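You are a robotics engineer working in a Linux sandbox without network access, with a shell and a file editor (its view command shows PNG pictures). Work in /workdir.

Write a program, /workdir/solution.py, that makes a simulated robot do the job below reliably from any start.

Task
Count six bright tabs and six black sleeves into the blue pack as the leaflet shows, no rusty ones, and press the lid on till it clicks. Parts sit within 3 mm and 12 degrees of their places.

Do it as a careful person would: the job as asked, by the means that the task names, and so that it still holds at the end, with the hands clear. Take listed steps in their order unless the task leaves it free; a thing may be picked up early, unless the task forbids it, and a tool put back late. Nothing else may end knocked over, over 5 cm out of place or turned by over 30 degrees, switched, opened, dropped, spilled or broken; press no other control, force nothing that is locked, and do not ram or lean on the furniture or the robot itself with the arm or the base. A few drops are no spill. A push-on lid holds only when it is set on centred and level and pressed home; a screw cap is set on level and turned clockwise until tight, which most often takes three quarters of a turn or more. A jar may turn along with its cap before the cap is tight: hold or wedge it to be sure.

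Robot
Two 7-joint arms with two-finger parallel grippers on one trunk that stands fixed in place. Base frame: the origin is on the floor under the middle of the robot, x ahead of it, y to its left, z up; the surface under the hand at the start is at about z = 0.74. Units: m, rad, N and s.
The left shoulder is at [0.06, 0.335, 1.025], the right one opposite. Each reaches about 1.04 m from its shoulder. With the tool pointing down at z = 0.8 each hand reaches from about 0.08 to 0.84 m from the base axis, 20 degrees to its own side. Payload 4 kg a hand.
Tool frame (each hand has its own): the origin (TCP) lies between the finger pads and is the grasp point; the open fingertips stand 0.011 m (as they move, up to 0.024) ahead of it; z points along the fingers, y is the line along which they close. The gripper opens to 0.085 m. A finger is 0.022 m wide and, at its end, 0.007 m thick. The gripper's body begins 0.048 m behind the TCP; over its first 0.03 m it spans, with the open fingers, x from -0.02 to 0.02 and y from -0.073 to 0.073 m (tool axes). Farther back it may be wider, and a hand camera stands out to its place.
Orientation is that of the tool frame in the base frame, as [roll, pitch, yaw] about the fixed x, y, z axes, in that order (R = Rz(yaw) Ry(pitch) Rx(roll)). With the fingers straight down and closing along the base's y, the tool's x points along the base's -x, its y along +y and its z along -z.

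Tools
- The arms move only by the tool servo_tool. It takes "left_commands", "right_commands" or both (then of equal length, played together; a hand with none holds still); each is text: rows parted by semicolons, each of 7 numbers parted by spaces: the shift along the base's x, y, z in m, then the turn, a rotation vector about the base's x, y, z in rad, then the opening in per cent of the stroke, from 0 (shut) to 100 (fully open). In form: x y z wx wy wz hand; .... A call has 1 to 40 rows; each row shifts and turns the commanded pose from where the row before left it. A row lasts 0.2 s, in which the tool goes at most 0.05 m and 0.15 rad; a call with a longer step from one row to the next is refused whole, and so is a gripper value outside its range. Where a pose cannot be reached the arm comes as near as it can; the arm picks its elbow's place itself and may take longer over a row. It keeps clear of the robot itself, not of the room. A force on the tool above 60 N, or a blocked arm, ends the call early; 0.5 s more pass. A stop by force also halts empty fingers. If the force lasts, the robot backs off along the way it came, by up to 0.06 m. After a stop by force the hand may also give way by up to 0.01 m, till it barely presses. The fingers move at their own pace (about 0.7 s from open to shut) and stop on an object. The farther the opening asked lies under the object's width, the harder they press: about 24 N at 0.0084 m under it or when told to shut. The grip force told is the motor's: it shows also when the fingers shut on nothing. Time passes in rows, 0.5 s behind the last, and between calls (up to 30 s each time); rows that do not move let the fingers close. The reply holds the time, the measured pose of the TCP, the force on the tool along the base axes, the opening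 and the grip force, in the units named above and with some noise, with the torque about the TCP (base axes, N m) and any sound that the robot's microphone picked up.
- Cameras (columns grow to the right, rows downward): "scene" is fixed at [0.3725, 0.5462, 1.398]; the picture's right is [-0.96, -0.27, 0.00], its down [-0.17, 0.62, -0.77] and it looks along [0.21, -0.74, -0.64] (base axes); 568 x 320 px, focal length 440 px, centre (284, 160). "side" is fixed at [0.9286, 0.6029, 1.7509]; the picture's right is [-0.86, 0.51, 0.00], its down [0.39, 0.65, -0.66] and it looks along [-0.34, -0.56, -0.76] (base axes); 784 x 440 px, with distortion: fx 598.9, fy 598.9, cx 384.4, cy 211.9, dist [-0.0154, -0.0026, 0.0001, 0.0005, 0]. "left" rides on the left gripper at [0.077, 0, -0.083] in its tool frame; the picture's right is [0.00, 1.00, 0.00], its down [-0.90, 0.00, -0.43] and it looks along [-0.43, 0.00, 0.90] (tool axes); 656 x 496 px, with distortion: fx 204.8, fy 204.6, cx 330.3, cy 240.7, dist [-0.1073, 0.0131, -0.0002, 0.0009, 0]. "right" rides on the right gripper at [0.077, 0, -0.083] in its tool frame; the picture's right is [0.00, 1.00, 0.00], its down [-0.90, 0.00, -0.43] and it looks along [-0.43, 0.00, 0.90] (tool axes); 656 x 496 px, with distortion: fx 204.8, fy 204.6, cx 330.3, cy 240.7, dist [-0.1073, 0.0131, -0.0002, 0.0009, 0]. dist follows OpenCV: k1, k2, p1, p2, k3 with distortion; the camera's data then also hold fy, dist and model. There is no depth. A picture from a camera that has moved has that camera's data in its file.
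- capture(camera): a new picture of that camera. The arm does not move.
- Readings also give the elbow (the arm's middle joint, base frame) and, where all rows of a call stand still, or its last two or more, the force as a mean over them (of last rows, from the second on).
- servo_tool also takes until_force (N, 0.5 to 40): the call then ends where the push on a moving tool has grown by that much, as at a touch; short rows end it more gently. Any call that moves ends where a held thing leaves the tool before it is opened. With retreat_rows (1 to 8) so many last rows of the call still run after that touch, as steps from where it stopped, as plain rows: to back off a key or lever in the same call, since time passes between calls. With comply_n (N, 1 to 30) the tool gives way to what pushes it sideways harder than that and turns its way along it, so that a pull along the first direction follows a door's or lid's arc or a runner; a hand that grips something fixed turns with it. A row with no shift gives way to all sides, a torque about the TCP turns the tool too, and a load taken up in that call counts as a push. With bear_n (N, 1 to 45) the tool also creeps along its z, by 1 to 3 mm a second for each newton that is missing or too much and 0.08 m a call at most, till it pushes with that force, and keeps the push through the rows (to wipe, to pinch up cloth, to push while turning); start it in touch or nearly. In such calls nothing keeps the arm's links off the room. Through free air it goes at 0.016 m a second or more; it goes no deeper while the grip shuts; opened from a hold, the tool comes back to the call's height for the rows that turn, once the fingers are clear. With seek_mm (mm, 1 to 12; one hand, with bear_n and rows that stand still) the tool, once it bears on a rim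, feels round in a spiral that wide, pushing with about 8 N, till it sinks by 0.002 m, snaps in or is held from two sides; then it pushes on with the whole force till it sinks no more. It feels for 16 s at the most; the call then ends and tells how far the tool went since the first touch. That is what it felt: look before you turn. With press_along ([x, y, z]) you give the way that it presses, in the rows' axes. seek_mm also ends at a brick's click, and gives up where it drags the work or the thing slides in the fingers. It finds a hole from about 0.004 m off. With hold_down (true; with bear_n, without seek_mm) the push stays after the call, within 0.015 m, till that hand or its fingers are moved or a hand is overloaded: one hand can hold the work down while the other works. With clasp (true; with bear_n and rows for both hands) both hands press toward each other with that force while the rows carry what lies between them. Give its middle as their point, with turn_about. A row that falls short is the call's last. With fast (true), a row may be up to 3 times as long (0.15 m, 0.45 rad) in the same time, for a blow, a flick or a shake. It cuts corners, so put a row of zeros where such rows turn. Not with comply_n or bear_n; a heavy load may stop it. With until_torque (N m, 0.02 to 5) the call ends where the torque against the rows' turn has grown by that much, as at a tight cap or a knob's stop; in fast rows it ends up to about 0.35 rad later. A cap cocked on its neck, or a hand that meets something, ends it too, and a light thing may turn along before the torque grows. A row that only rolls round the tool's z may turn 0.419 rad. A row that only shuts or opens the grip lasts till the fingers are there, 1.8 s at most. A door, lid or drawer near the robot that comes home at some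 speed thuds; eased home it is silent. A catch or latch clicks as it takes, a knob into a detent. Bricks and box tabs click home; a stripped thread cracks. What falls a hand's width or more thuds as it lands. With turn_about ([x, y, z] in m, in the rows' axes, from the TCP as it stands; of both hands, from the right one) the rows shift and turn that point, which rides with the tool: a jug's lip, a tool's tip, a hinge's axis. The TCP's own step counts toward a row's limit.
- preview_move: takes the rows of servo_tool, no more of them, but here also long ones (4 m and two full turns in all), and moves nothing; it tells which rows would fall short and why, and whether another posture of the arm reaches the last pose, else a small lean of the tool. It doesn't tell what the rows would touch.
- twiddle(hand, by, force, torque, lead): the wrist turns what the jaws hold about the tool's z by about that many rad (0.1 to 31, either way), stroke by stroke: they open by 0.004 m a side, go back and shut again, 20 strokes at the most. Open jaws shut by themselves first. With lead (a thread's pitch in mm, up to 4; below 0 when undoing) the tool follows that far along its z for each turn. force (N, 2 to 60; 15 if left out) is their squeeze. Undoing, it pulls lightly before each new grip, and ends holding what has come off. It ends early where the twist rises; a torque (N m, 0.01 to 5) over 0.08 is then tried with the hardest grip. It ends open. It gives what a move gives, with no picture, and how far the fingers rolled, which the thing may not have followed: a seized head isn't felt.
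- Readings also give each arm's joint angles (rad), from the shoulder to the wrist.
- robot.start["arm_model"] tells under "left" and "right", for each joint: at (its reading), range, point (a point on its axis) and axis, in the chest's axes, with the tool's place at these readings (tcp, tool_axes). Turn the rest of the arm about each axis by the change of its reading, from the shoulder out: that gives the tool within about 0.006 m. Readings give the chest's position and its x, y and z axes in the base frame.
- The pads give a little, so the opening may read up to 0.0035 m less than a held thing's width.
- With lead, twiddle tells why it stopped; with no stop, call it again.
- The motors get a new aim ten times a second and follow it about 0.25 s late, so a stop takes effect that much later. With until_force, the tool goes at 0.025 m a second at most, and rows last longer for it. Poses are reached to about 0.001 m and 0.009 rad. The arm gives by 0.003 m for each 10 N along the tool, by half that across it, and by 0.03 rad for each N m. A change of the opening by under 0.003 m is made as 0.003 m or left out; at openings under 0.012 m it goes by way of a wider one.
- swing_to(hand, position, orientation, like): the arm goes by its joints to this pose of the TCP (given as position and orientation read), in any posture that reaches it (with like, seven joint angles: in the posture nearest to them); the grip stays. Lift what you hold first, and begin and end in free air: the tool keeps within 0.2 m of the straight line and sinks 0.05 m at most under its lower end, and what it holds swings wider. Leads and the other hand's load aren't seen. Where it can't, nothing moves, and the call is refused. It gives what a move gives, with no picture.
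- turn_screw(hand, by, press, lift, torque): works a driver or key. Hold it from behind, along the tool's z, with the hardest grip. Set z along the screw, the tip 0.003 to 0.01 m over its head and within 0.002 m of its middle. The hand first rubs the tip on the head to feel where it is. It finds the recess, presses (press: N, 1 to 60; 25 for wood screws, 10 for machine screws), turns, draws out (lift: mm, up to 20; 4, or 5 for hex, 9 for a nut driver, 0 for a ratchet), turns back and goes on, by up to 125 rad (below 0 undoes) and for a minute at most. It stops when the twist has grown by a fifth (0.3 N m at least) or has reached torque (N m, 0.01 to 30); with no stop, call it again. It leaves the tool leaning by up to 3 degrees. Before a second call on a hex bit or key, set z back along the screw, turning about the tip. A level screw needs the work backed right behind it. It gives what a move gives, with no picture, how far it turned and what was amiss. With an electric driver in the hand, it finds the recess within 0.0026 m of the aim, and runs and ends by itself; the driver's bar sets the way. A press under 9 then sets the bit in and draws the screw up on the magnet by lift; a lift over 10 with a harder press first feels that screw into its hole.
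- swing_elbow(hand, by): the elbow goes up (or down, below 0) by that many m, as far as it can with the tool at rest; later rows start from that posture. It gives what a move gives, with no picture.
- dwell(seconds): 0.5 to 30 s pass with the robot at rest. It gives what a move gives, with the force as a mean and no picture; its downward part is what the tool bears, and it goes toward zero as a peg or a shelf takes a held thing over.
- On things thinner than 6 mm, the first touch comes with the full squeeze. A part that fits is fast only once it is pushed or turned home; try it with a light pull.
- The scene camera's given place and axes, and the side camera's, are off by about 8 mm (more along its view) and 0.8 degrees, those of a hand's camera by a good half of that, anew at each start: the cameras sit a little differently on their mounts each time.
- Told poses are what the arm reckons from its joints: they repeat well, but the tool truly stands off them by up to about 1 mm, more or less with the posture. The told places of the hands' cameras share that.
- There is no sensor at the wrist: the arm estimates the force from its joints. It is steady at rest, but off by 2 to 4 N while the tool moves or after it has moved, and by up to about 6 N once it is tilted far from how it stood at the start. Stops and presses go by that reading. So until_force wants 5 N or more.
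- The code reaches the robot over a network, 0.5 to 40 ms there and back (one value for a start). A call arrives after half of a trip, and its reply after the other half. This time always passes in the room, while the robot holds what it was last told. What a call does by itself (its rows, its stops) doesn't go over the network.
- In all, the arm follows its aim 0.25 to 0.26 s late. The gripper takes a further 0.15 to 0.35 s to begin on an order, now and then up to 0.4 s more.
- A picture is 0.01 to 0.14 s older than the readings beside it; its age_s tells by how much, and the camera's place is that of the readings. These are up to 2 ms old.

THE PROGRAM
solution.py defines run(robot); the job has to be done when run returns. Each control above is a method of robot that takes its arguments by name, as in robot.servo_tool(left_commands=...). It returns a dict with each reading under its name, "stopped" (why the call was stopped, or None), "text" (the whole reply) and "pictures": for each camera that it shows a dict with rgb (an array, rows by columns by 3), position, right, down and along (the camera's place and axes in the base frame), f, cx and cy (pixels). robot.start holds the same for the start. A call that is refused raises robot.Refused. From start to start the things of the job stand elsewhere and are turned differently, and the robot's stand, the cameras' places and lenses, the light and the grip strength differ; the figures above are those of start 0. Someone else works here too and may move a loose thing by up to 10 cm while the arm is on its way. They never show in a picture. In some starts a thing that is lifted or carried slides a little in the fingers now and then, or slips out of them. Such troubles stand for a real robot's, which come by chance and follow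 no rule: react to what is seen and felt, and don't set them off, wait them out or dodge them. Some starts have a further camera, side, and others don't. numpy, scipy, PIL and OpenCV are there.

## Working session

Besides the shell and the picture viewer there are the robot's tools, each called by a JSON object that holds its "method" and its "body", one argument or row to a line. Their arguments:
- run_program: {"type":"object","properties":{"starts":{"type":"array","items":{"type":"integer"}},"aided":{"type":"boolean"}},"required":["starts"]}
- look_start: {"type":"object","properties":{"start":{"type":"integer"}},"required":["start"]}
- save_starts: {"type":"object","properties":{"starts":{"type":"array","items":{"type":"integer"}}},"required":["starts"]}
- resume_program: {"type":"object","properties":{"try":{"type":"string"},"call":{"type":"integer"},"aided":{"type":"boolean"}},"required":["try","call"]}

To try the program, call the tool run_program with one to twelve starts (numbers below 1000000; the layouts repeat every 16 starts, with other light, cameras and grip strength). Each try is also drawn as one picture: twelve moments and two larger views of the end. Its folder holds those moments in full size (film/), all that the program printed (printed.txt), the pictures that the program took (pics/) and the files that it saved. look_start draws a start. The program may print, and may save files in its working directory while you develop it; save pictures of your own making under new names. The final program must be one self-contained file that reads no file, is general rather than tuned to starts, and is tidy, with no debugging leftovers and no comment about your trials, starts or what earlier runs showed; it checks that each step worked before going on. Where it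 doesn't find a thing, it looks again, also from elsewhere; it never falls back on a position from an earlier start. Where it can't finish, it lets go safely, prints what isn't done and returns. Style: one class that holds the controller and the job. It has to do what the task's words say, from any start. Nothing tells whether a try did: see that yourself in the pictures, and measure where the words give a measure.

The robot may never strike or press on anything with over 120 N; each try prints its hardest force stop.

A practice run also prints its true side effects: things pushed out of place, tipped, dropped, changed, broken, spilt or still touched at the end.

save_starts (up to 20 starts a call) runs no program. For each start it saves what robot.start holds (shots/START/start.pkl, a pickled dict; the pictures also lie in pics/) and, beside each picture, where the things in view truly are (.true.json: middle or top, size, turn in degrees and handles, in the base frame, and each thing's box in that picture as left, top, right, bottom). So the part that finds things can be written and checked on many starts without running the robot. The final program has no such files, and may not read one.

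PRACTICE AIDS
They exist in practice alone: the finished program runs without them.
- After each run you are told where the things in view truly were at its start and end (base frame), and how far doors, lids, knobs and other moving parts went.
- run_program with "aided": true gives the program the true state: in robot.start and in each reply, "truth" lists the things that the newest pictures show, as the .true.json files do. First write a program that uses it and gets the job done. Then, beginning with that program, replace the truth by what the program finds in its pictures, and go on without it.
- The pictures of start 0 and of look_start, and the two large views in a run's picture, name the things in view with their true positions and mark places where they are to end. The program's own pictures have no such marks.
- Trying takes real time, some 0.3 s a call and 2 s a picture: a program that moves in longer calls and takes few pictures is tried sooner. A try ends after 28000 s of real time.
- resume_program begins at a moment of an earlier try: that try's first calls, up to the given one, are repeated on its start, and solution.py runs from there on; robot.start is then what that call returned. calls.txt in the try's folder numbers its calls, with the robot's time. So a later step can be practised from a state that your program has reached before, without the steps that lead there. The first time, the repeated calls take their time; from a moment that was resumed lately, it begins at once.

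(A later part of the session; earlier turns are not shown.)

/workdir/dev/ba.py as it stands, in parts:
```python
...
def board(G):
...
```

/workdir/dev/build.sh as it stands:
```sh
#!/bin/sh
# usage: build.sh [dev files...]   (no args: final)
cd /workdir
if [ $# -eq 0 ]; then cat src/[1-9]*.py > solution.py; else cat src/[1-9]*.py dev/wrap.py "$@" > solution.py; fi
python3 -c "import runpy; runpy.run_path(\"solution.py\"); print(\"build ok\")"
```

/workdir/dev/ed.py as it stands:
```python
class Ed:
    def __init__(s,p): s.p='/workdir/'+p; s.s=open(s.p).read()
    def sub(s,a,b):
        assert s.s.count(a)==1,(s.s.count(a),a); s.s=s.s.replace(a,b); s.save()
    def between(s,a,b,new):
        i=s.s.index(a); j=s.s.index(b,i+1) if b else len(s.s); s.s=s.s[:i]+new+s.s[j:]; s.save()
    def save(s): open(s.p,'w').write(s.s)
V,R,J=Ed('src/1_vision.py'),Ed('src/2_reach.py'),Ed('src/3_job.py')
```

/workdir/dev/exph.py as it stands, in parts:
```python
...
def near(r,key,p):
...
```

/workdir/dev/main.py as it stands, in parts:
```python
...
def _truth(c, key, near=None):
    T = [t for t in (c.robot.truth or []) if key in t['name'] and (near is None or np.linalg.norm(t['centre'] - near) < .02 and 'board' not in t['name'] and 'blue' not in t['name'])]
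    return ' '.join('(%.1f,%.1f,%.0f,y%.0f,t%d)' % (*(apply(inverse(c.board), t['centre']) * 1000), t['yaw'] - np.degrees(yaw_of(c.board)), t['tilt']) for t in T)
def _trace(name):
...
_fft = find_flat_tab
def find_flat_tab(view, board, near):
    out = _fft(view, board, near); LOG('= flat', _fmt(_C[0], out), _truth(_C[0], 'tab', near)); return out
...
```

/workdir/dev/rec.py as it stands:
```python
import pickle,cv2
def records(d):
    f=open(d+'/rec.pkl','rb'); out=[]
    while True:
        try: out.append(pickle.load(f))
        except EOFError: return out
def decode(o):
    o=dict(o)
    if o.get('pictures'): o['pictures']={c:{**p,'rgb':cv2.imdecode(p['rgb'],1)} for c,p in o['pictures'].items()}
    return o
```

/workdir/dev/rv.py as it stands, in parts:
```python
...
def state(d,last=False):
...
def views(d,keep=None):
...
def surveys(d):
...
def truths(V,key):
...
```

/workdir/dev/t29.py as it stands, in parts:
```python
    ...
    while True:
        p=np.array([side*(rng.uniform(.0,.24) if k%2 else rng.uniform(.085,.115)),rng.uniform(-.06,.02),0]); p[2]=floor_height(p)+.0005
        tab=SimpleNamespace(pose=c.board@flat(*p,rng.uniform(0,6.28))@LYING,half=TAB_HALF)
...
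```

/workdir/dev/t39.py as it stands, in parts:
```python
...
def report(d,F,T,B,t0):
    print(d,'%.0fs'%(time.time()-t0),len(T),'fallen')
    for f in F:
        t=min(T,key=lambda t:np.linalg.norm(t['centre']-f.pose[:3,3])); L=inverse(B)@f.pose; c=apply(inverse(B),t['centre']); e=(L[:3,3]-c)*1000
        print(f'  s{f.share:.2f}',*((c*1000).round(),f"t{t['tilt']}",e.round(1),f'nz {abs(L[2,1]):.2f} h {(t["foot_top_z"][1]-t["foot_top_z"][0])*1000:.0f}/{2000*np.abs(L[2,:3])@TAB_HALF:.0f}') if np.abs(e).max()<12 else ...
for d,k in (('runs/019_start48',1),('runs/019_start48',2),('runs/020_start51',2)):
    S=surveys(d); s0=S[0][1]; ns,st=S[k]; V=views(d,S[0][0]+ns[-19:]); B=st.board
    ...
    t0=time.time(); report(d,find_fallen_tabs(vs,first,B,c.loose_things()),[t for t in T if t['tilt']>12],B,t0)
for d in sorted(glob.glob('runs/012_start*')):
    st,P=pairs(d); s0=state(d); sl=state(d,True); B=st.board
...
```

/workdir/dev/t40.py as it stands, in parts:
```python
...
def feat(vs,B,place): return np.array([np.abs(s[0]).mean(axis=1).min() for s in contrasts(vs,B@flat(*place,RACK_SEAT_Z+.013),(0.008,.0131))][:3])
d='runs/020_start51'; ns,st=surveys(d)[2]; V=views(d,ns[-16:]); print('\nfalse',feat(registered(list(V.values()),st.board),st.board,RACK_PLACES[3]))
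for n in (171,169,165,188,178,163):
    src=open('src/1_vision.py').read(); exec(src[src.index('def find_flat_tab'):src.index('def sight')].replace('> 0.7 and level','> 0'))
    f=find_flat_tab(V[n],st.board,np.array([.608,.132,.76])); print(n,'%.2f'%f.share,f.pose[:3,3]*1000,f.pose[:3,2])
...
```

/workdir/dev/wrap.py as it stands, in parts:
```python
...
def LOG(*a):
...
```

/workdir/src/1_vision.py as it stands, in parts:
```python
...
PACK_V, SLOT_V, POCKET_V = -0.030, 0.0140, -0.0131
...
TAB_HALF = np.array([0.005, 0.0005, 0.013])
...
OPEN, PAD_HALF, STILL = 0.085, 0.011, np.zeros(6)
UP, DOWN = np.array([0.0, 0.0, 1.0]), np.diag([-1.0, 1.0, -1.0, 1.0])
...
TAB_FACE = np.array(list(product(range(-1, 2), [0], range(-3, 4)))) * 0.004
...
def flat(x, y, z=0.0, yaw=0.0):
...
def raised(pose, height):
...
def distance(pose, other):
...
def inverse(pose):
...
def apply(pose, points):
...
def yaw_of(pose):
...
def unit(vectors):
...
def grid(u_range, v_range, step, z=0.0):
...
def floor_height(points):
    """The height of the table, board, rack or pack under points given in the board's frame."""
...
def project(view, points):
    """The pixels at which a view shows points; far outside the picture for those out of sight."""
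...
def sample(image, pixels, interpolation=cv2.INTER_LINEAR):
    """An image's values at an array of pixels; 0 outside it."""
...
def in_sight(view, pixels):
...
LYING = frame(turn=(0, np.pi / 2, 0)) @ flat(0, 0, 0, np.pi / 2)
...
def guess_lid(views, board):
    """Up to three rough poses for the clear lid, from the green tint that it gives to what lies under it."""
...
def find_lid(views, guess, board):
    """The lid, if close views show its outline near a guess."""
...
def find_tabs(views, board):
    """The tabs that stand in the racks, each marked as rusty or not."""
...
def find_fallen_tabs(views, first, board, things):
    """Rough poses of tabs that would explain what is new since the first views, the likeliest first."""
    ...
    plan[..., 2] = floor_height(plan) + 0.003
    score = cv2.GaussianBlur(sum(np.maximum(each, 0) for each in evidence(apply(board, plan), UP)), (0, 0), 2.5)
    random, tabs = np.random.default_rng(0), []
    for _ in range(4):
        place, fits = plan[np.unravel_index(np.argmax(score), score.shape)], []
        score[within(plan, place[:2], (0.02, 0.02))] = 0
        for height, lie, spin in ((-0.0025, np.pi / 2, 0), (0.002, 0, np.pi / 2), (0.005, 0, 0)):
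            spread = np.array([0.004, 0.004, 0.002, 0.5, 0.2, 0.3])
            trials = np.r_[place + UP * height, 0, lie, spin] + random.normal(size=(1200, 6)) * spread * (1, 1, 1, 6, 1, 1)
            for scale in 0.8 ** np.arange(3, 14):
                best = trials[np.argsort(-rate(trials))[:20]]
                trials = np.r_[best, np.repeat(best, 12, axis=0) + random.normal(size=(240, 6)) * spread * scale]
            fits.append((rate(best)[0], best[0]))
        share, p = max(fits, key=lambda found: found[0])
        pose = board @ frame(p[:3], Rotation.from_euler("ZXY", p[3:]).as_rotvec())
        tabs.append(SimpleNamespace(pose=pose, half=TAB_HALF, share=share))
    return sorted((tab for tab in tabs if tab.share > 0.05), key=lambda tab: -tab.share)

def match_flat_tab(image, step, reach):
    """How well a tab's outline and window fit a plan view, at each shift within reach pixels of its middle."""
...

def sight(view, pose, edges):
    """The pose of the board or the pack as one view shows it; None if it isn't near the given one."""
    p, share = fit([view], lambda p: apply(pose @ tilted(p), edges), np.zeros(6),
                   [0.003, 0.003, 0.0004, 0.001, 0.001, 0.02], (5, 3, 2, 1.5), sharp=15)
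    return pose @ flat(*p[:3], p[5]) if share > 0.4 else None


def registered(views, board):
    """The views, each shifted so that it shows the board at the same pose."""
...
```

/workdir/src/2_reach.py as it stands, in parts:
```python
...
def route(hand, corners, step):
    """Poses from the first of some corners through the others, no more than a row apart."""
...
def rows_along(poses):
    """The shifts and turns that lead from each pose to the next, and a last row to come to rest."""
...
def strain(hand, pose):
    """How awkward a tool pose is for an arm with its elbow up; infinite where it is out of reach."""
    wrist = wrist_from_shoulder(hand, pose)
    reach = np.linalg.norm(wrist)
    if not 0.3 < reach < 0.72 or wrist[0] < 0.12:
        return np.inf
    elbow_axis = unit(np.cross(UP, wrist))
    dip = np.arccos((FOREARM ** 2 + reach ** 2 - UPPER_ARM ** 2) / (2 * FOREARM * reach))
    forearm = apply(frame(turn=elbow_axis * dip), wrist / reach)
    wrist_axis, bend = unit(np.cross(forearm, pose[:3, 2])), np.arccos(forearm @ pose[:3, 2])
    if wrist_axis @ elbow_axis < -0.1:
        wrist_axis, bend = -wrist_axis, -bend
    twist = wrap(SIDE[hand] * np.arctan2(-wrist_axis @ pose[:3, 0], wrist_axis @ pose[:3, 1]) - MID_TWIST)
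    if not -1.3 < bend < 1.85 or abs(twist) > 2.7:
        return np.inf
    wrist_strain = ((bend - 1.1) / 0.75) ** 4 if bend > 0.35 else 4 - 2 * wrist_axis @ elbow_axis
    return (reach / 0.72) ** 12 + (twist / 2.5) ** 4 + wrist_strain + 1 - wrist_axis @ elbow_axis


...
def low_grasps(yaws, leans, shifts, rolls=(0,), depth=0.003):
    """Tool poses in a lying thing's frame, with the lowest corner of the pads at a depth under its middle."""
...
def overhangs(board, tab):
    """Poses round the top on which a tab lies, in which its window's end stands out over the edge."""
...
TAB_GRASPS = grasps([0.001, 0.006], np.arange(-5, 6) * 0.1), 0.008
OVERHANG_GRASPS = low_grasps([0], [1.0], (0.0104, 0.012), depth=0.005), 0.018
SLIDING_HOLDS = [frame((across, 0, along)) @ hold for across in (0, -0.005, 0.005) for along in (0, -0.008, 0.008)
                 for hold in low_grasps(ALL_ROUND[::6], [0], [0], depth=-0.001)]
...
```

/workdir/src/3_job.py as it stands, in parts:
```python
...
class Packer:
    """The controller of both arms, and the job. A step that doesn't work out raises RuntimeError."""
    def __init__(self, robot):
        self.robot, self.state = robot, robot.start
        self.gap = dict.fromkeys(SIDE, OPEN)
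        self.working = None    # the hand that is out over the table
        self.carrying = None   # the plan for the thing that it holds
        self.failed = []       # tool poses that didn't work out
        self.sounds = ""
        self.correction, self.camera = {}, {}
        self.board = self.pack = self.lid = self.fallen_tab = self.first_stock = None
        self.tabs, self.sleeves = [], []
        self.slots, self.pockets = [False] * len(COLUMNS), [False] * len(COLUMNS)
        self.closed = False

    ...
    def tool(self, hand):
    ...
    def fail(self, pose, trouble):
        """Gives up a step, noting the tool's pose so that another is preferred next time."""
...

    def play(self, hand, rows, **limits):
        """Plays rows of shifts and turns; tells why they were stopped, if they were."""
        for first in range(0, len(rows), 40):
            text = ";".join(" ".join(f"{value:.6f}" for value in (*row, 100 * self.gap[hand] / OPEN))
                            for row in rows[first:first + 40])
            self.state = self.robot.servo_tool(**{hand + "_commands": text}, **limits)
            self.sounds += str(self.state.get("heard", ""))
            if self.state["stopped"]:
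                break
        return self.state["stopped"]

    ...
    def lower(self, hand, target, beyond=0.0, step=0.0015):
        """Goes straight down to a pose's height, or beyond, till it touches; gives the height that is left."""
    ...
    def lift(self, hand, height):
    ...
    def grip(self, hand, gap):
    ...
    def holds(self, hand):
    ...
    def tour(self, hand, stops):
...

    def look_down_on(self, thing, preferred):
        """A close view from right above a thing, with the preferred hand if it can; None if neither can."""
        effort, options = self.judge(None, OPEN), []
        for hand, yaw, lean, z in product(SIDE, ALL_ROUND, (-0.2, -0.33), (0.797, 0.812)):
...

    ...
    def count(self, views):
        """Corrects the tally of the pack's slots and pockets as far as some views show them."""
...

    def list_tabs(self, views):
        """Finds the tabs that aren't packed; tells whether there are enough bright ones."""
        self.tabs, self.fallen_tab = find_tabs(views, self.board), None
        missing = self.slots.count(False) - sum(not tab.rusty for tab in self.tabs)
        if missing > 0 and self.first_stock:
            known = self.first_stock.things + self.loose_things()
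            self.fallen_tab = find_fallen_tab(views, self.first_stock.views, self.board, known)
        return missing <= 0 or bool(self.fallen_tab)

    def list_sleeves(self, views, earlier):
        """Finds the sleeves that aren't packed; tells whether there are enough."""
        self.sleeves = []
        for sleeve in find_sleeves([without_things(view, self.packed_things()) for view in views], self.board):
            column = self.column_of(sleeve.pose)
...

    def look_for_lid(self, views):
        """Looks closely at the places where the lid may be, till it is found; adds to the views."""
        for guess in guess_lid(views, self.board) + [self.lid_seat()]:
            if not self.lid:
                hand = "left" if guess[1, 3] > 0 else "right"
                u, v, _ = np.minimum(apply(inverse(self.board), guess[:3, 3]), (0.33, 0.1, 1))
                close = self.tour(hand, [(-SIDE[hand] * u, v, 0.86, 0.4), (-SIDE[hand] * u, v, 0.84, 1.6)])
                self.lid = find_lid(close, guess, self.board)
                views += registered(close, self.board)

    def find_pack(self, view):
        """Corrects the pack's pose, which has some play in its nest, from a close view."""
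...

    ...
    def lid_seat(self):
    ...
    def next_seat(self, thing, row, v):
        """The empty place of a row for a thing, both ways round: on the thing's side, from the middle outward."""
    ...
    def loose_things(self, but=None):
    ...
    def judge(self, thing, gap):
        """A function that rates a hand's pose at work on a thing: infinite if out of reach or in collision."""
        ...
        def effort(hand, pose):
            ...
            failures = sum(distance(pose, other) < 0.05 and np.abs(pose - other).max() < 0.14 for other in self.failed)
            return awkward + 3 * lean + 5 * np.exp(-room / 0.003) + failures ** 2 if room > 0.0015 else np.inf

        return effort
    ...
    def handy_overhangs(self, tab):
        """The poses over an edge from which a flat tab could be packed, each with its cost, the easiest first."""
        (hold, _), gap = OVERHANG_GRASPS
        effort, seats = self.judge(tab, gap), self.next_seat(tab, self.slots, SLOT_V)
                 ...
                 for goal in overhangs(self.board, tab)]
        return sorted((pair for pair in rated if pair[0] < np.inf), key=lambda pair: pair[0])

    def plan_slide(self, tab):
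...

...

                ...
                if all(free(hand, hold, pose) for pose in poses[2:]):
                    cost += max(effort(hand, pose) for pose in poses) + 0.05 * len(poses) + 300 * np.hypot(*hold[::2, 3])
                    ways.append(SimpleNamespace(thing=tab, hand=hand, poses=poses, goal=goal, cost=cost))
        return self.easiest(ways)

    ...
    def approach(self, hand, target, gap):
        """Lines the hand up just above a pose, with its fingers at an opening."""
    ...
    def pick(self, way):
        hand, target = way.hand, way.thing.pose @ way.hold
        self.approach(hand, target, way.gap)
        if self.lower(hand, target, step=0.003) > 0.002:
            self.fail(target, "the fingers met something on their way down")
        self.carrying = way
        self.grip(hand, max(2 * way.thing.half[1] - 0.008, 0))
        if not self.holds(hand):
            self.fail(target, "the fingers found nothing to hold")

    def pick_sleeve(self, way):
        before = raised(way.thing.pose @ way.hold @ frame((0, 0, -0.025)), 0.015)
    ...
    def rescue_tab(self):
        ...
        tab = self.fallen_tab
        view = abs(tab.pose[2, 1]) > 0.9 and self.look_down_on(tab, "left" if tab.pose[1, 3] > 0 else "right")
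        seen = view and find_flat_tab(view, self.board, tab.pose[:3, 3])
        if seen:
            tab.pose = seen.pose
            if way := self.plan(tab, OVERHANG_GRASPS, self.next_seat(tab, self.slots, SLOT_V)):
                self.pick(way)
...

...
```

```bash
cd /workdir && cat > /tmp/e1.py <<'EOF'
exec(open('/workdir/dev/ed.py').read())
V.between('def find_flat_tab', 'def sight(', '''def find_flat_tab(views, board, near):
    """The tab that two views show lying flat near a point, with its z toward the window's end; else None."""
    step, reach, best = 0.0004, 20, (-1.0, None)
    floor = floor_height(apply(inverse(board), near))
    patch = grid((-0.024, 0.0241), (-0.024, 0.0241), step)
    for yaw in np.radians(np.arange(0, 360, 3)):
        pose = flat(*near[:2], floor + TAB_HALF[1], yaw)
        images = [np.log(sample(view.colour, project(view, apply(pose, patch))) + np.float32(25)) for view in views]
        scores = [cv2.dilate(match_flat_tab(image, step, reach), None) for image in images]
        score = np.sqrt(np.prod(np.sort(scores, axis=0)[-2:], axis=0))
        row, column = np.unravel_index(np.argmax(score), score.shape)
        if score.max() > best[0]:
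            best = score.max(), pose @ flat((column - reach) * step, (row - reach) * step) @ LYING
    score, pose = best
    level = floor_height(apply(inverse(board) @ pose, TAB_FACE * 0.9)).max() == floor
    return SimpleNamespace(pose=pose, half=TAB_HALF, share=score) if score > 0.7 and level else None


''')
V.sub('''            trials = np.r_[place + UP * height, 0, lie, spin] + random.normal(size=(1200, 6)) * spread * (1, 1, 1, 6, 1, 1)
''','''            trials = random.normal(np.r_[place + UP * height, 0, lie, spin], spread * (1, 1, 1, 6, 1, 1), (1200, 6))
''')
R.sub('''    if not 0.3 < reach < 0.72 or wrist[0] < 0.12:''','''    if not 0.3 < reach < 0.72 or wrist[0] < max(0.12, -0.5 * SIDE[hand] * wrist[1]):''')
R.sub('''OVERHANG_GRASPS = low_grasps([0], [1.0], (0.0104, 0.012), depth=0.005), 0.018
''','''OVERHANG_GRASPS = (low_grasps([0], [1.0], (0.0104, 0.012), depth=0.005)
                   + low_grasps([np.pi], [-0.57], (-0.0185, -0.02), depth=0.007)), 0.018
''')
J.sub('''        self.sounds = ""
        self.correction''','''        self.misses = []       # poses of things that the fingers didn't get
        self.sounds = ""
        self.correction''')
J.between('    def list_tabs', '    def list_sleeves', '''    def list_tabs(self, views):
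        """Finds the tabs that aren't packed, doubting those that the fingers missed; tells whether there are enough."""
        def misses(tab):
            return sum(distance(tab.pose, miss) < 0.006 for miss in self.misses)

        self.tabs, self.fallen_tab = [tab for tab in find_tabs(views, self.board) if misses(tab) < 2], None
        missing = self.slots.count(False) - sum(not tab.rusty for tab in self.tabs)
        if missing > 0 and self.first_stock:
            fallen = find_fallen_tabs(views, self.first_stock, self.board, self.loose_things())
            self.fallen_tab = max(fallen, key=lambda tab: tab.share / (1 + misses(tab) ** 2), default=None)
        return missing <= 0 or bool(self.fallen_tab) and self.fallen_tab.share > 0.3

''')
J.between('    def look_for_lid', '    def find_pack', '''    def look_for_lid(self, views):
        """Looks closely at the places where the lid may be, till it is found; adds to the views."""
        for guess in guess_lid(views, self.board) + [self.lid_seat()]:
            if not self.lid:
                close = self.look_round(guess, [(0.86, 0.4), (0.84, 1.6)])
                self.lid = find_lid(close, guess, self.board)
                views += registered(close, self.board)

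''')
J.sub('''    def look_down_on(self''','''    def look_round(self, pose, stops):
        """Views of a place by the nearer hand, from stops given by height and the wrist's twist."""
        hand = "left" if pose[1, 3] > 0 else "right"
        u, v, _ = np.minimum(apply(inverse(self.board), pose[:3, 3]), (0.33, 0.1, 1))
        return self.tour(hand, [(-SIDE[hand] * u, v, *stop) for stop in stops])

    def look_down_on(self''')
J.sub('''            return awkward + 3 * lean + 5 * np.exp(-room / 0.003) + failures ** 2 if room > 0.0015 else np.inf
''','''            if room < 0.0015 or failures > 2:
                return np.inf
            return awkward + 3 * lean + 5 * np.exp(-room / 0.003) + failures ** 2
''')
J.between('        (hold, _), gap = OVERHANG_GRASPS', '        return sorted((pair', '''        holds, gap = OVERHANG_GRASPS
        effort, seats = self.judge(tab, gap), self.next_seat(tab, self.slots, SLOT_V)
        packing = [(hand, hold, min((effort(hand, seat @ hold) for seat in seats), default=np.inf))
                   for hand in SIDE for hold in holds[::2]]
        rated = [(min(effort(hand, goal @ hold) + cost for hand, hold, cost in packing)
                  + 30 * distance(goal, tab.pose), goal) for goal in overhangs(self.board, tab)]
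''')
J.sub('''                    cost += max(effort(hand, pose) for pose in poses) + 0.05 * len(poses) + 300 * np.hypot(*hold[::2, 3])
''','''                    off_middle = np.hypot(*hold[::2, 3])
                    cost += max(effort(hand, pose) for pose in poses) + 0.05 * len(poses) + 300 * off_middle
''')
J.sub('''        self.approach(hand, target, way.gap)
        if self.lower(hand, target, step=0.003) > 0.002:
            self.fail(target, "the fingers met something on their way down")
        self.carrying = way
        self.grip(hand, max(2 * way.thing.half[1] - 0.008, 0))
        if not self.holds(hand):
            self.fail(target, "the fingers found nothing to hold")
''','''        self.approach(hand, target, way.gap)
        blocked = self.lower(hand, target, step=0.003) > 0.002
        if not blocked:
            self.carrying = way
            self.grip(hand, max(2 * way.thing.half[1] - 0.008, 0))
        if blocked or not self.holds(hand):
            self.misses.append(way.thing.pose)
            self.fail(target, "the fingers met something on their way down" if blocked else "the fingers found nothing")
''')
J.sub('''        view = abs(tab.pose[2, 1]) > 0.9 and self.look_down_on(tab, "left" if tab.pose[1, 3] > 0 else "right")
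        seen = view and find_flat_tab(view, self.board, tab.pose[:3, 3])
''','''        views = self.look_round(tab.pose, [(0.82, twist) for twist in (0.15, 1.2, 2.3, 3.4)])
        seen = find_flat_tab(registered(views, self.board), self.board, tab.pose[:3, 3])
''')
EOF
python3 /tmp/e1.py && sed -i 's/^def find_flat_tab(view, board, near):/def find_flat_tab(view, board, near):/' dev/main.py && sh dev/build.sh dev/main.py && cat dev/t23.py dev/t20.py dev/wrap.py; cat runs/018_start48/printed.txt
```

```text
build ok
exec(open('dev/rv.py').read())
ims=[]
for f,v,t,B,tag in pickle.load(open('dev/fallen.cache','rb')):
    t0=time.time(); g=fit_flat_tab(v,f.pose[:3,3]); e=(g.pose[:3,3]-t['centre'])*1000
    ims.append(crop(v,t['centre'],34,2.5 if 0 else 3,f's{g.share:.2f} nz{abs(f.pose[2,1]):.1f} e{e[0]:.1f},{e[1]:.1f}',apply(g.pose,np.r_[CORNERS*TAB_HALF,[(0,0,z) for z in (.013,.014,.015,.016)]])))
print(time.time()-t0); montage(ims,7)
exec(open('dev/rv.py').read())
def pairs(d):
    st=state(d); L=open(d+'/log.txt').read(); import re
    caps=lambda s:[int(x) for x in re.findall(r'#(\d+) capture',s)]
    old=caps(L[:L.index('> take_stock')]); new=caps(L[L.index('> after'):])[:14]
    V=views(d,old+new); V=dict(zip(V,registered(list(V.values()),st.board)))
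    return st,[(min((V[o] for o in old if V[o].hand==V[n].hand),key=lambda v:distance(v.pose,V[n].pose)),V[n]) for n in new]
def diffim(old,new):
    pts=apply(st.board,grid((-.3,.3),(-.14,.14),.0007,.757))
    a,b=(np.log(cv2.GaussianBlur(sample(np.float32(v.rgb),project(v,pts),cv2.INTER_CUBIC),(0,0),.7)+25) for v in (old,new))
    df=b-a; ok=in_sight(old,project(old,pts))&in_sight(new,project(new,pts))
    df-=np.median(df[ok],axis=0)
    return np.linalg.norm(df,axis=-1)*ok
if __name__=='__main__':
    st,P=pairs('runs/012_start6')
    montage([np.dstack([np.uint8(np.clip(diffim(o,n)[::-1][120:320,60:-60]*700,0,255))]*3) for o,n in [P[i] for i in (1,8,2,9,5,12,6,13)]],2)


import pickle as _pk, time as _time
np.set_printoptions(precision=2, suppress=True, linewidth=220)
def LOG(*a):
    print(*a, file=open('log.txt', 'a'))
class Rec:
    def __init__(s, r):
        s.r, s.start, s.Refused, s.n, s.truth = r, r.start, r.Refused, 0, r.start.get('truth')
        s.f = open('rec.pkl', 'wb'); s.save('start', {}, r.start)
    def save(s, name, kw, o):
        o = dict(o)
        if o.get('pictures'):
            o['pictures'] = {c: {**p, 'rgb': cv2.imencode('.png', p['rgb'], [cv2.IMWRITE_PNG_COMPRESSION, 1])[1]} for c, p in o['pictures'].items()}
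        _pk.dump((name, kw, o), s.f); s.f.flush()
    def __getattr__(s, name):
        def call(**kw):
            s.n += 1
            try: o = getattr(s.r, name)(**kw)
            except s.Refused as e:
                LOG(f'  #{s.n} {name} REFUSED', e); s.save(name, kw, {'refused': str(e)}); raise
            s.save(name, kw, o)
            if o.get('truth'): s.truth = o['truth']
            h = kw.get('hand') or kw.get('camera') or ('left' if 'left_commands' in kw else 'right')
            if 'time_s' in o:
                extra = {k: v for k, v in o.items() if not k.startswith(('left', 'right', 'chest', 'stopped')) and k not in ('stopped', 'text', 'time_s', 'pictures', 'truth')}
                LOG(f'  #{s.n} {name[:5]} {h[0]} t={o["time_s"]}', o[h + '_position'], 'F', o.get(h + '_mean force', o[h + '_force']), 'gap', o[h + '_finger_gap'], o[h + '_grasp_force'],
                    {k: v for k, v in kw.items() if 'comm' not in k and name == 'servo_tool'} or '', (o['stopped'] or '').replace('the force on the tool changed by as much as was asked','FORCE').split('; the commanded')[0], extra or '')
            else: LOG(f'  #{s.n} {name} {h}', o['text'][:200] if name != 'capture' else '')
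            return o
        return call
Setback: a part slipped from the fingers.
Setback: no bright tab was found within reach.
Setback: the left arm fell short.
Setback: the left arm fell short.
Setback: the left arm fell short.
Setback: the left arm fell short.
Setback: the fallen tab doesn't slide.
Setback: the left arm fell short.
Setback: the left arm fell short.
Setback: the left arm fell short.
Setback: the left arm fell short.
Not done: 1 tabs and 6 sleeves are missing from the pack, and the lid isn't pressed on.
```

```bash
cd /workdir && cat > dev/t41.py <<'EOF'
exec(open('dev/rv.py').read()); import re
src=open('src/1_vision.py').read(); code=src[src.index('def find_flat_tab'):src.index('def sight')].replace('> 0.7 and level','> 0')
variants=[code,code.replace('cv2.dilate(match_flat_tab(image, step, reach), None)','match_flat_tab(image, step, reach)')]
for d in sorted(glob.glob('runs/012_start*'))+['runs/020_start51','runs/019_start48']:
    st=state(d); L=open(d+'/log.txt').read()
    ns=[int(x) for x in re.findall(r'#(\d+) capture',L[L.index('> after'):])] if '012' in d else surveys(d)[2][0][-16:]
    V=list(views(d,ns).values()); B=st.board
    for t in truths(V,'bright'):
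        if t['tilt']<=12: continue
        c=np.array(t['centre']); vs=[v for v in V if in_sight(v,project(v,c[None]))[0]]
        def sl(v): r=v.pose[:3,3]-c; return np.degrees(np.arccos(unit(r)[2])),np.linalg.norm(r)
        vs=sorted(vs,key=lambda v:abs(sl(v)[0]-28)/200+sl(v)[1])[:4]; vs=registered(vs,B); out=''
        for cd in variants:
            exec(cd); f=find_flat_tab(vs,B,c+(.002,-.002,0)); out+=f' | {f.share:.2f} {((f.pose[:3,3]-c)*1000).round(1)}'
        print(d[-2:],(apply(inverse(B),c)*1000).round(),'h%.0f'%((t["foot_top_z"][1]-t["foot_top_z"][0])*1000),[round(sl(v)[0]) for v in vs],out,flush=True)
EOF
time python3 dev/t41.py
```

```text
t1 [100. -10. 749.] h1 [25, 21, 20, 18]  | 0.83 [ 0.  -1.5  0.2] | 0.76 [ 0.  -2.9  0.2]
t1 [-62. -18. 767.] h10 [19, 19, 18, 39]  | 0.69 [ 8.7  0.8 -4.9] | 0.67 [ 8.6  0.3 -4.9]
t1 [ 96. -22. 754.] h9 [30, 21, 17, 17]  | 0.82 [ 7.9 -4.2 -4.8] | 0.80 [ 7.4 -3.8 -4.8]
t1 [101. -22. 753.] h9 [29, 21, 18, 18]  | 0.81 [10.   0.8 -3.8] | 0.81 [ 9.1  0.9 -3.8]
t1 [136.  14. 760.] h1 [31, 23, 22, 32]  | 0.93 [-0.9 -0.5  0.1] | 0.93 [-0.9 -0.5  0.1]
10 [-105.  -36.  749.] h1 [22, 30, 17, 16]  | 0.93 [0.1 0.9 0.2] | 0.91 [0.1 0.5 0.2]
10 [-117.  -16.  760.] h1 [27, 21, 23, 17]  | 0.68 [  3.7   2.6 -10.8] | 0.66 [  3.7   2.3 -10.8]
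t2 [-74. -27. 769.] h26 [27, 29, 33, 18]  | 0.73 [ 7.  -8.2 -6.9] | 0.70 [ 6.7 -8.8 -6.9]
t2 [-33. -33. 762.] h1 [21, 18, 32, 18]  | 0.98 [ 0.1 -0.3  0.1] | 0.95 [-0.2 -0.1  0.1]
t2 [188. -46. 760.] h1 [29, 19, 18, 18]  | 0.80 [0.5 0.1 0.1] | 0.80 [ 0.1 -0.3  0.1]
t2 [100. -17. 754.] h10 [29, 20, 18, 18]  | 0.66 [ 2.4  1.  -4.8] | 0.63 [ 1.7  2.4 -4.8]
t5 [-95.   2. 749.] h1 [20, 20, 18, 19]  | 0.93 [-0.3  0.3  0.2] | 0.93 [-0.4  0.7  0.2]
t5 [-82.   3. 751.] h4 [20, 19, 17, 16]  | 0.89 [-0.6  1.1 -1.8] | 0.84 [-0.1  0.7 -1.8]
t5 [ 98. -39. 749.] h1 [29, 30, 20, 19]  | 0.87 [0.3 0.7 0.2] | 0.86 [-0.1  0.3  0.2]
t5 [105.  -6. 760.] h22 [25, 22, 31, 20]  | 0.57 [  4.7  -1.3 -10.8] | 0.56 [  5.6  -1.5 -10.8]
t6 [-102.  -18.  754.] h10 [30, 31, 16, 16]  | 0.78 [ 0.   2.2 -4.8] | 0.75 [ 0.   2.2 -4.8]
t6 [-43. -16. 767.] h10 [27, 21, 23, 21]  | 0.76 [ 0.5 -0.7 -4.9] | 0.74 [ 0.2 -0.2 -4.9]
t6 [158. -47. 760.] h1 [30, 31, 17, 17]  | 0.83 [ 0.2 -0.2  0.1] | 0.79 [0.1 0.1 0.1]
t6 [ 43.  -8. 762.] h1 [30, 18, 17, 17]  | 0.98 [-0.7 -0.7  0.1] | 0.97 [-1.1 -0.2  0.1]
t9 [ 99. -26. 758.] h18 [23, 19, 18, 18]  | 0.56 [ 5.3 -2.9 -8.8] | 0.53 [ 5.5 -2.8 -8.8]
t9 [116.  -9. 760.] h1 [27, 26, 18, 18]  | 0.88 [-0.3 -0.3  0.1] | 0.88 [0.1 0.1 0.1]
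51 [-125.  -17.  760.] h1 [36, 31, 25, 32]  | 0.76 [ 0.4 -0.8  0.1] | 0.75 [ 0.8 -0.4  0.1]
48 [194. -36. 765.] h10 [33, 40, 19, 16]  | 0.53 [ 3.2 -1.7 -4.9] | 0.49 [ 2.8 -1.6 -4.9]
real	1m22.988s
user	1m21.219s
sys	0m0.857s
```

```bash
cd /workdir && cat > /tmp/e2.py <<'EOF'
exec(open('/workdir/dev/ed.py').read())
V.sub('''    """The tab that two views show lying flat near a point, with its z toward the window's end; else None."""''',
'''    """The flat tab near a point that two of the views agree on best, with its z toward the window's end."""''')
V.sub('''        scores = [cv2.dilate(match_flat_tab(image, step, reach), None) for image in images]
        score = np.sqrt(np.prod(np.sort(scores, axis=0)[-2:], axis=0))
''','''        score = np.sort([match_flat_tab(image, step, reach) for image in images], axis=0)[-2:].mean(axis=0)
''')
V.sub('''    return SimpleNamespace(pose=pose, half=TAB_HALF, share=score) if score > 0.7 and level else None
''','''    return SimpleNamespace(pose=pose, half=TAB_HALF, share=score * level)
''')
J.sub('''        def misses(tab):
            return sum(distance(tab.pose, miss) < 0.006 for miss in self.misses)

        self.tabs, self.fallen_tab = [tab for tab in find_tabs(views, self.board) if misses(tab) < 2], None
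''','''        self.tabs, self.fallen_tab = [tab for tab in find_tabs(views, self.board) if self.missed(tab) < 2], None
''')
J.sub('(1 + misses(tab) ** 2)','(1 + self.missed(tab) ** 2)')
J.sub('''    def play(self''','''    def missed(self, thing):
        return sum(distance(thing.pose, miss) < 0.006 for miss in self.misses)

    def play(self''')
J.sub('''        if seen:
            tab.pose = seen.pose
            if way :=''','''        if seen.share + 0.1 * (abs(tab.pose[2, 1]) + self.missed(tab)) > 0.88:
            tab.pose = seen.pose
            if way :=''')
EOF
python3 /tmp/e2.py
cat > dev/drop.py <<'EOF'


_ins = Packer.insert
_D = SimpleNamespace(rng=None, n=0, last=False)
def _drop(c, way, transit):
    h, rng = way.hand, _D.rng; c.lift(h, 0.02)
    a = c.tool(h); a = raised(a, .83 - a[2, 3]); b = way.goal @ way.hold; b = raised(b, .83 - b[2, 3])
    n0 = len(route(h, [c.tool(h), a], .035)) - 1; rows = rows_along(route(h, [c.tool(h), a, b], .035))[:38]
    k = rng.integers(n0 + 1, len(rows)) if transit else rng.integers(0, n0 + 1)
    rows = (rows + [np.zeros(6)] * 2)[:k + 3]; g = c.gap[h]; c.gap[h] = max(.016, way.gap)
    c.state = c.robot.servo_tool(**{h + '_commands': ';'.join(' '.join('%.5f' % x for x in (*r, 100 / OPEN * (g if i < k else c.gap[h]))) for i, r in enumerate(rows))})
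    LOG('= dropped', k, len(rows)); raise RuntimeError('dropped on purpose')
def _insert(c, way, depth, beyond):
    _D.rng = _D.rng or np.random.default_rng(int(abs(c.board[0, 3]) * 1e7))
    kind = 'lid' if way.thing is c.lid else 'tab' if way.thing.half[1] < .002 else 'sleeve'
    if DROPS.get(kind, 0) > 0 and way.thing.pose[2, 2] > .9 and _D.rng.random() < (1 if kind == 'lid' else .55):
        DROPS[kind] -= 1; _drop(c, way, _D.rng.random() < TRANSIT)
    _ins(c, way, depth, beyond)
Packer.insert = _insert
_step = Packer.step
def _st(c):
    if UNTIL == 'tabs' and all(c.slots): c.closed = True
    else: _step(c)
Packer.step = _st
EOF
echo "DROPS, TRANSIT, UNTIL = {'tab': 3}, .4, 'tabs'; MOST_SETBACKS = 8" > dev/cfg.py
python3 - <<'EOF'
s=open('/workdir/dev/main.py').read()
s=s.replace("""'(%.1f,%.1f,%.0f,y%.0f,t%d)' % (*(apply(inverse(c.board), t['centre']) * 1000), t['yaw'] - np.degrees(yaw_of(c.board)), t['tilt'])""","""'(%.1f,%.1f,%.0f,y%.0f,t%d)' % (*(apply(inverse(c.board), t['centre']) * 1000), t['yaw'] - np.degrees(yaw_of(c.board)), t['tilt'])""")
open('/workdir/dev/main.py','w').write(s)
EOF
sh dev/build.sh dev/main.py dev/drop.py dev/cfg.py
sed -i 's/^find_flat_tab=.*/find_flat_tab=lambda v,b,n:SimpleNamespace(pose=_C[0].fallen_tab.pose,share=1); registered=lambda v,b:v/' dev/t29.py; sed -i 's/p=np.array(\[side\*(rng.uniform(.0,.24) if k%2 else rng.uniform(.085,.115))/p=np.array([side*(rng.uniform(.115,.255) if k else rng.uniform(.0,.115))/' dev/t29.py; time timeout 550 python3 dev/t29.py
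```

```text
build ok
t0 001110 [-36. -26. 762.] -62  slider26[-69. -24. 762.] Tl33/57:12.7 1 s
t0 011110 [-172.  -16.  760.] 10  slidel17[-120.  -27.  760.] Tr33/57:12.6 2 s
t0 111111 [-190.  -34.  760.] -76  slidel9[-185.  -45.  760.] Tr33/57:13.0 2 s
11 111110 [ 35. -24. 762.] 48  slider27[ 31. -50. 762.] Tl33/57:13.7 2 s
11 111000 [-143.  -39.  760.] -90  slidel26[-120.    3.  760.] Tr33/57:13.5 1 s
11 111000 [-154.  -21.  760.] -7  slidel11[-120.  -23.  760.] Tr33/57:13.2 1 s
12 111110 [ 18.  18. 749.] -174  Tr:2.1 !! no bright tab was found within reach 0 s
12 111111 [131. -10. 760.] -81  slider20[120. -12. 760.] Tl33/57:13.8 1 s
12 111000 [-234.  -13.  760.] 94  slidel22[-250.  -12.  760.] Tl33/57:11.7 1 s
15 001111 [-98.   9. 749.] -45  slidel66[-265.   90.  749.] Tl33/57:12.9 9 s
15 001100 [-216.    7.  760.] 101  slidel24[-250.   -4.  760.] Tl33/57:12.7 1 s
15 001110 [-145.   -9.  760.] -70  slidel21[-120.   22.  760.] Tr33/57:11.9 1 s
t2 111111 [-77.  14. 749.] -62  LIDl:1.0>st slidel68[-265.   39.  749.] Tl33/57:11.8 11 s
t2 111111 [-239.   -7.  760.] 88  slidel21[-250.  -12.  760.] Tl33/57:11.8 1 s
t2 011111 [-145.    7.  760.] 23  slidel29[-131.  -45.  760.] Tr33/57:13.5 3 s
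t3 111110 [ 48. -52. 762.] -132  slider25[ 69. -43. 762.] Tr33/57:11.8 1 s
t3 111110 [217.  -8. 760.] 155  slider26[212. -45. 760.] Tl33/57:13.2 1 s
t3 111000 [-236.   -9.  760.] -68  slidel25[-250.   -4.  760.] Tl33/57:11.5 1 s
t4 001100 [-63. -44. 762.] -2  slider31[-69. -43. 762.] Tl33/57:13.0 1 s
t4 001110 [-149.  -39.  760.] 26  slidel13[-120.  -42.  760.] Tr33/57:12.3 2 s
t4 111111 [-222.   -4.  760.] 46  slidel27[-250.  -19.  760.] Tl33/57:12.2 1 s
t5 011000 [-43. -26. 762.] -121  slidel20[-69. -47. 762.] Tl33/57:12.2 1 s
t5 111100 [197.   7. 760.] -99  slider32[120. -35. 760.] Tl33/57:13.4 2 s
t5 111000 [-130.  -44.  760.] 102  slidel18[-120.  -46.  760.] Tr33/57:12.9 2 s
t7 001100 [-36. -14. 762.] -10  slider36[-69. -40. 762.] Tl33/57:13.5 1 s
t7 001100 [-223.    3.  760.] -87  slidel24[-250.   -1.  760.] Tl33/57:13.0 1 s
t7 011111 [-243.   -5.  760.] -180  slidel11[-250.   -1.  760.] Tl33/57:12.8 1 s
t8 001111 [ -9. -21. 762.] 77  slider29[-69. -47. 762.] Tl33/57:12.2 2 s
t8 001100 [-223.  -18.  760.] 54  slidel26[-250.   -4.  760.] Tl33/57:12.3 2 s
t8 001000 [-141.  -29.  760.] 83  slidel19[-120.  -31.  760.] Tr33/57:9.6 1 s
1 30
real	1m10.843s
user	1m10.209s
sys	0m0.065s
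```

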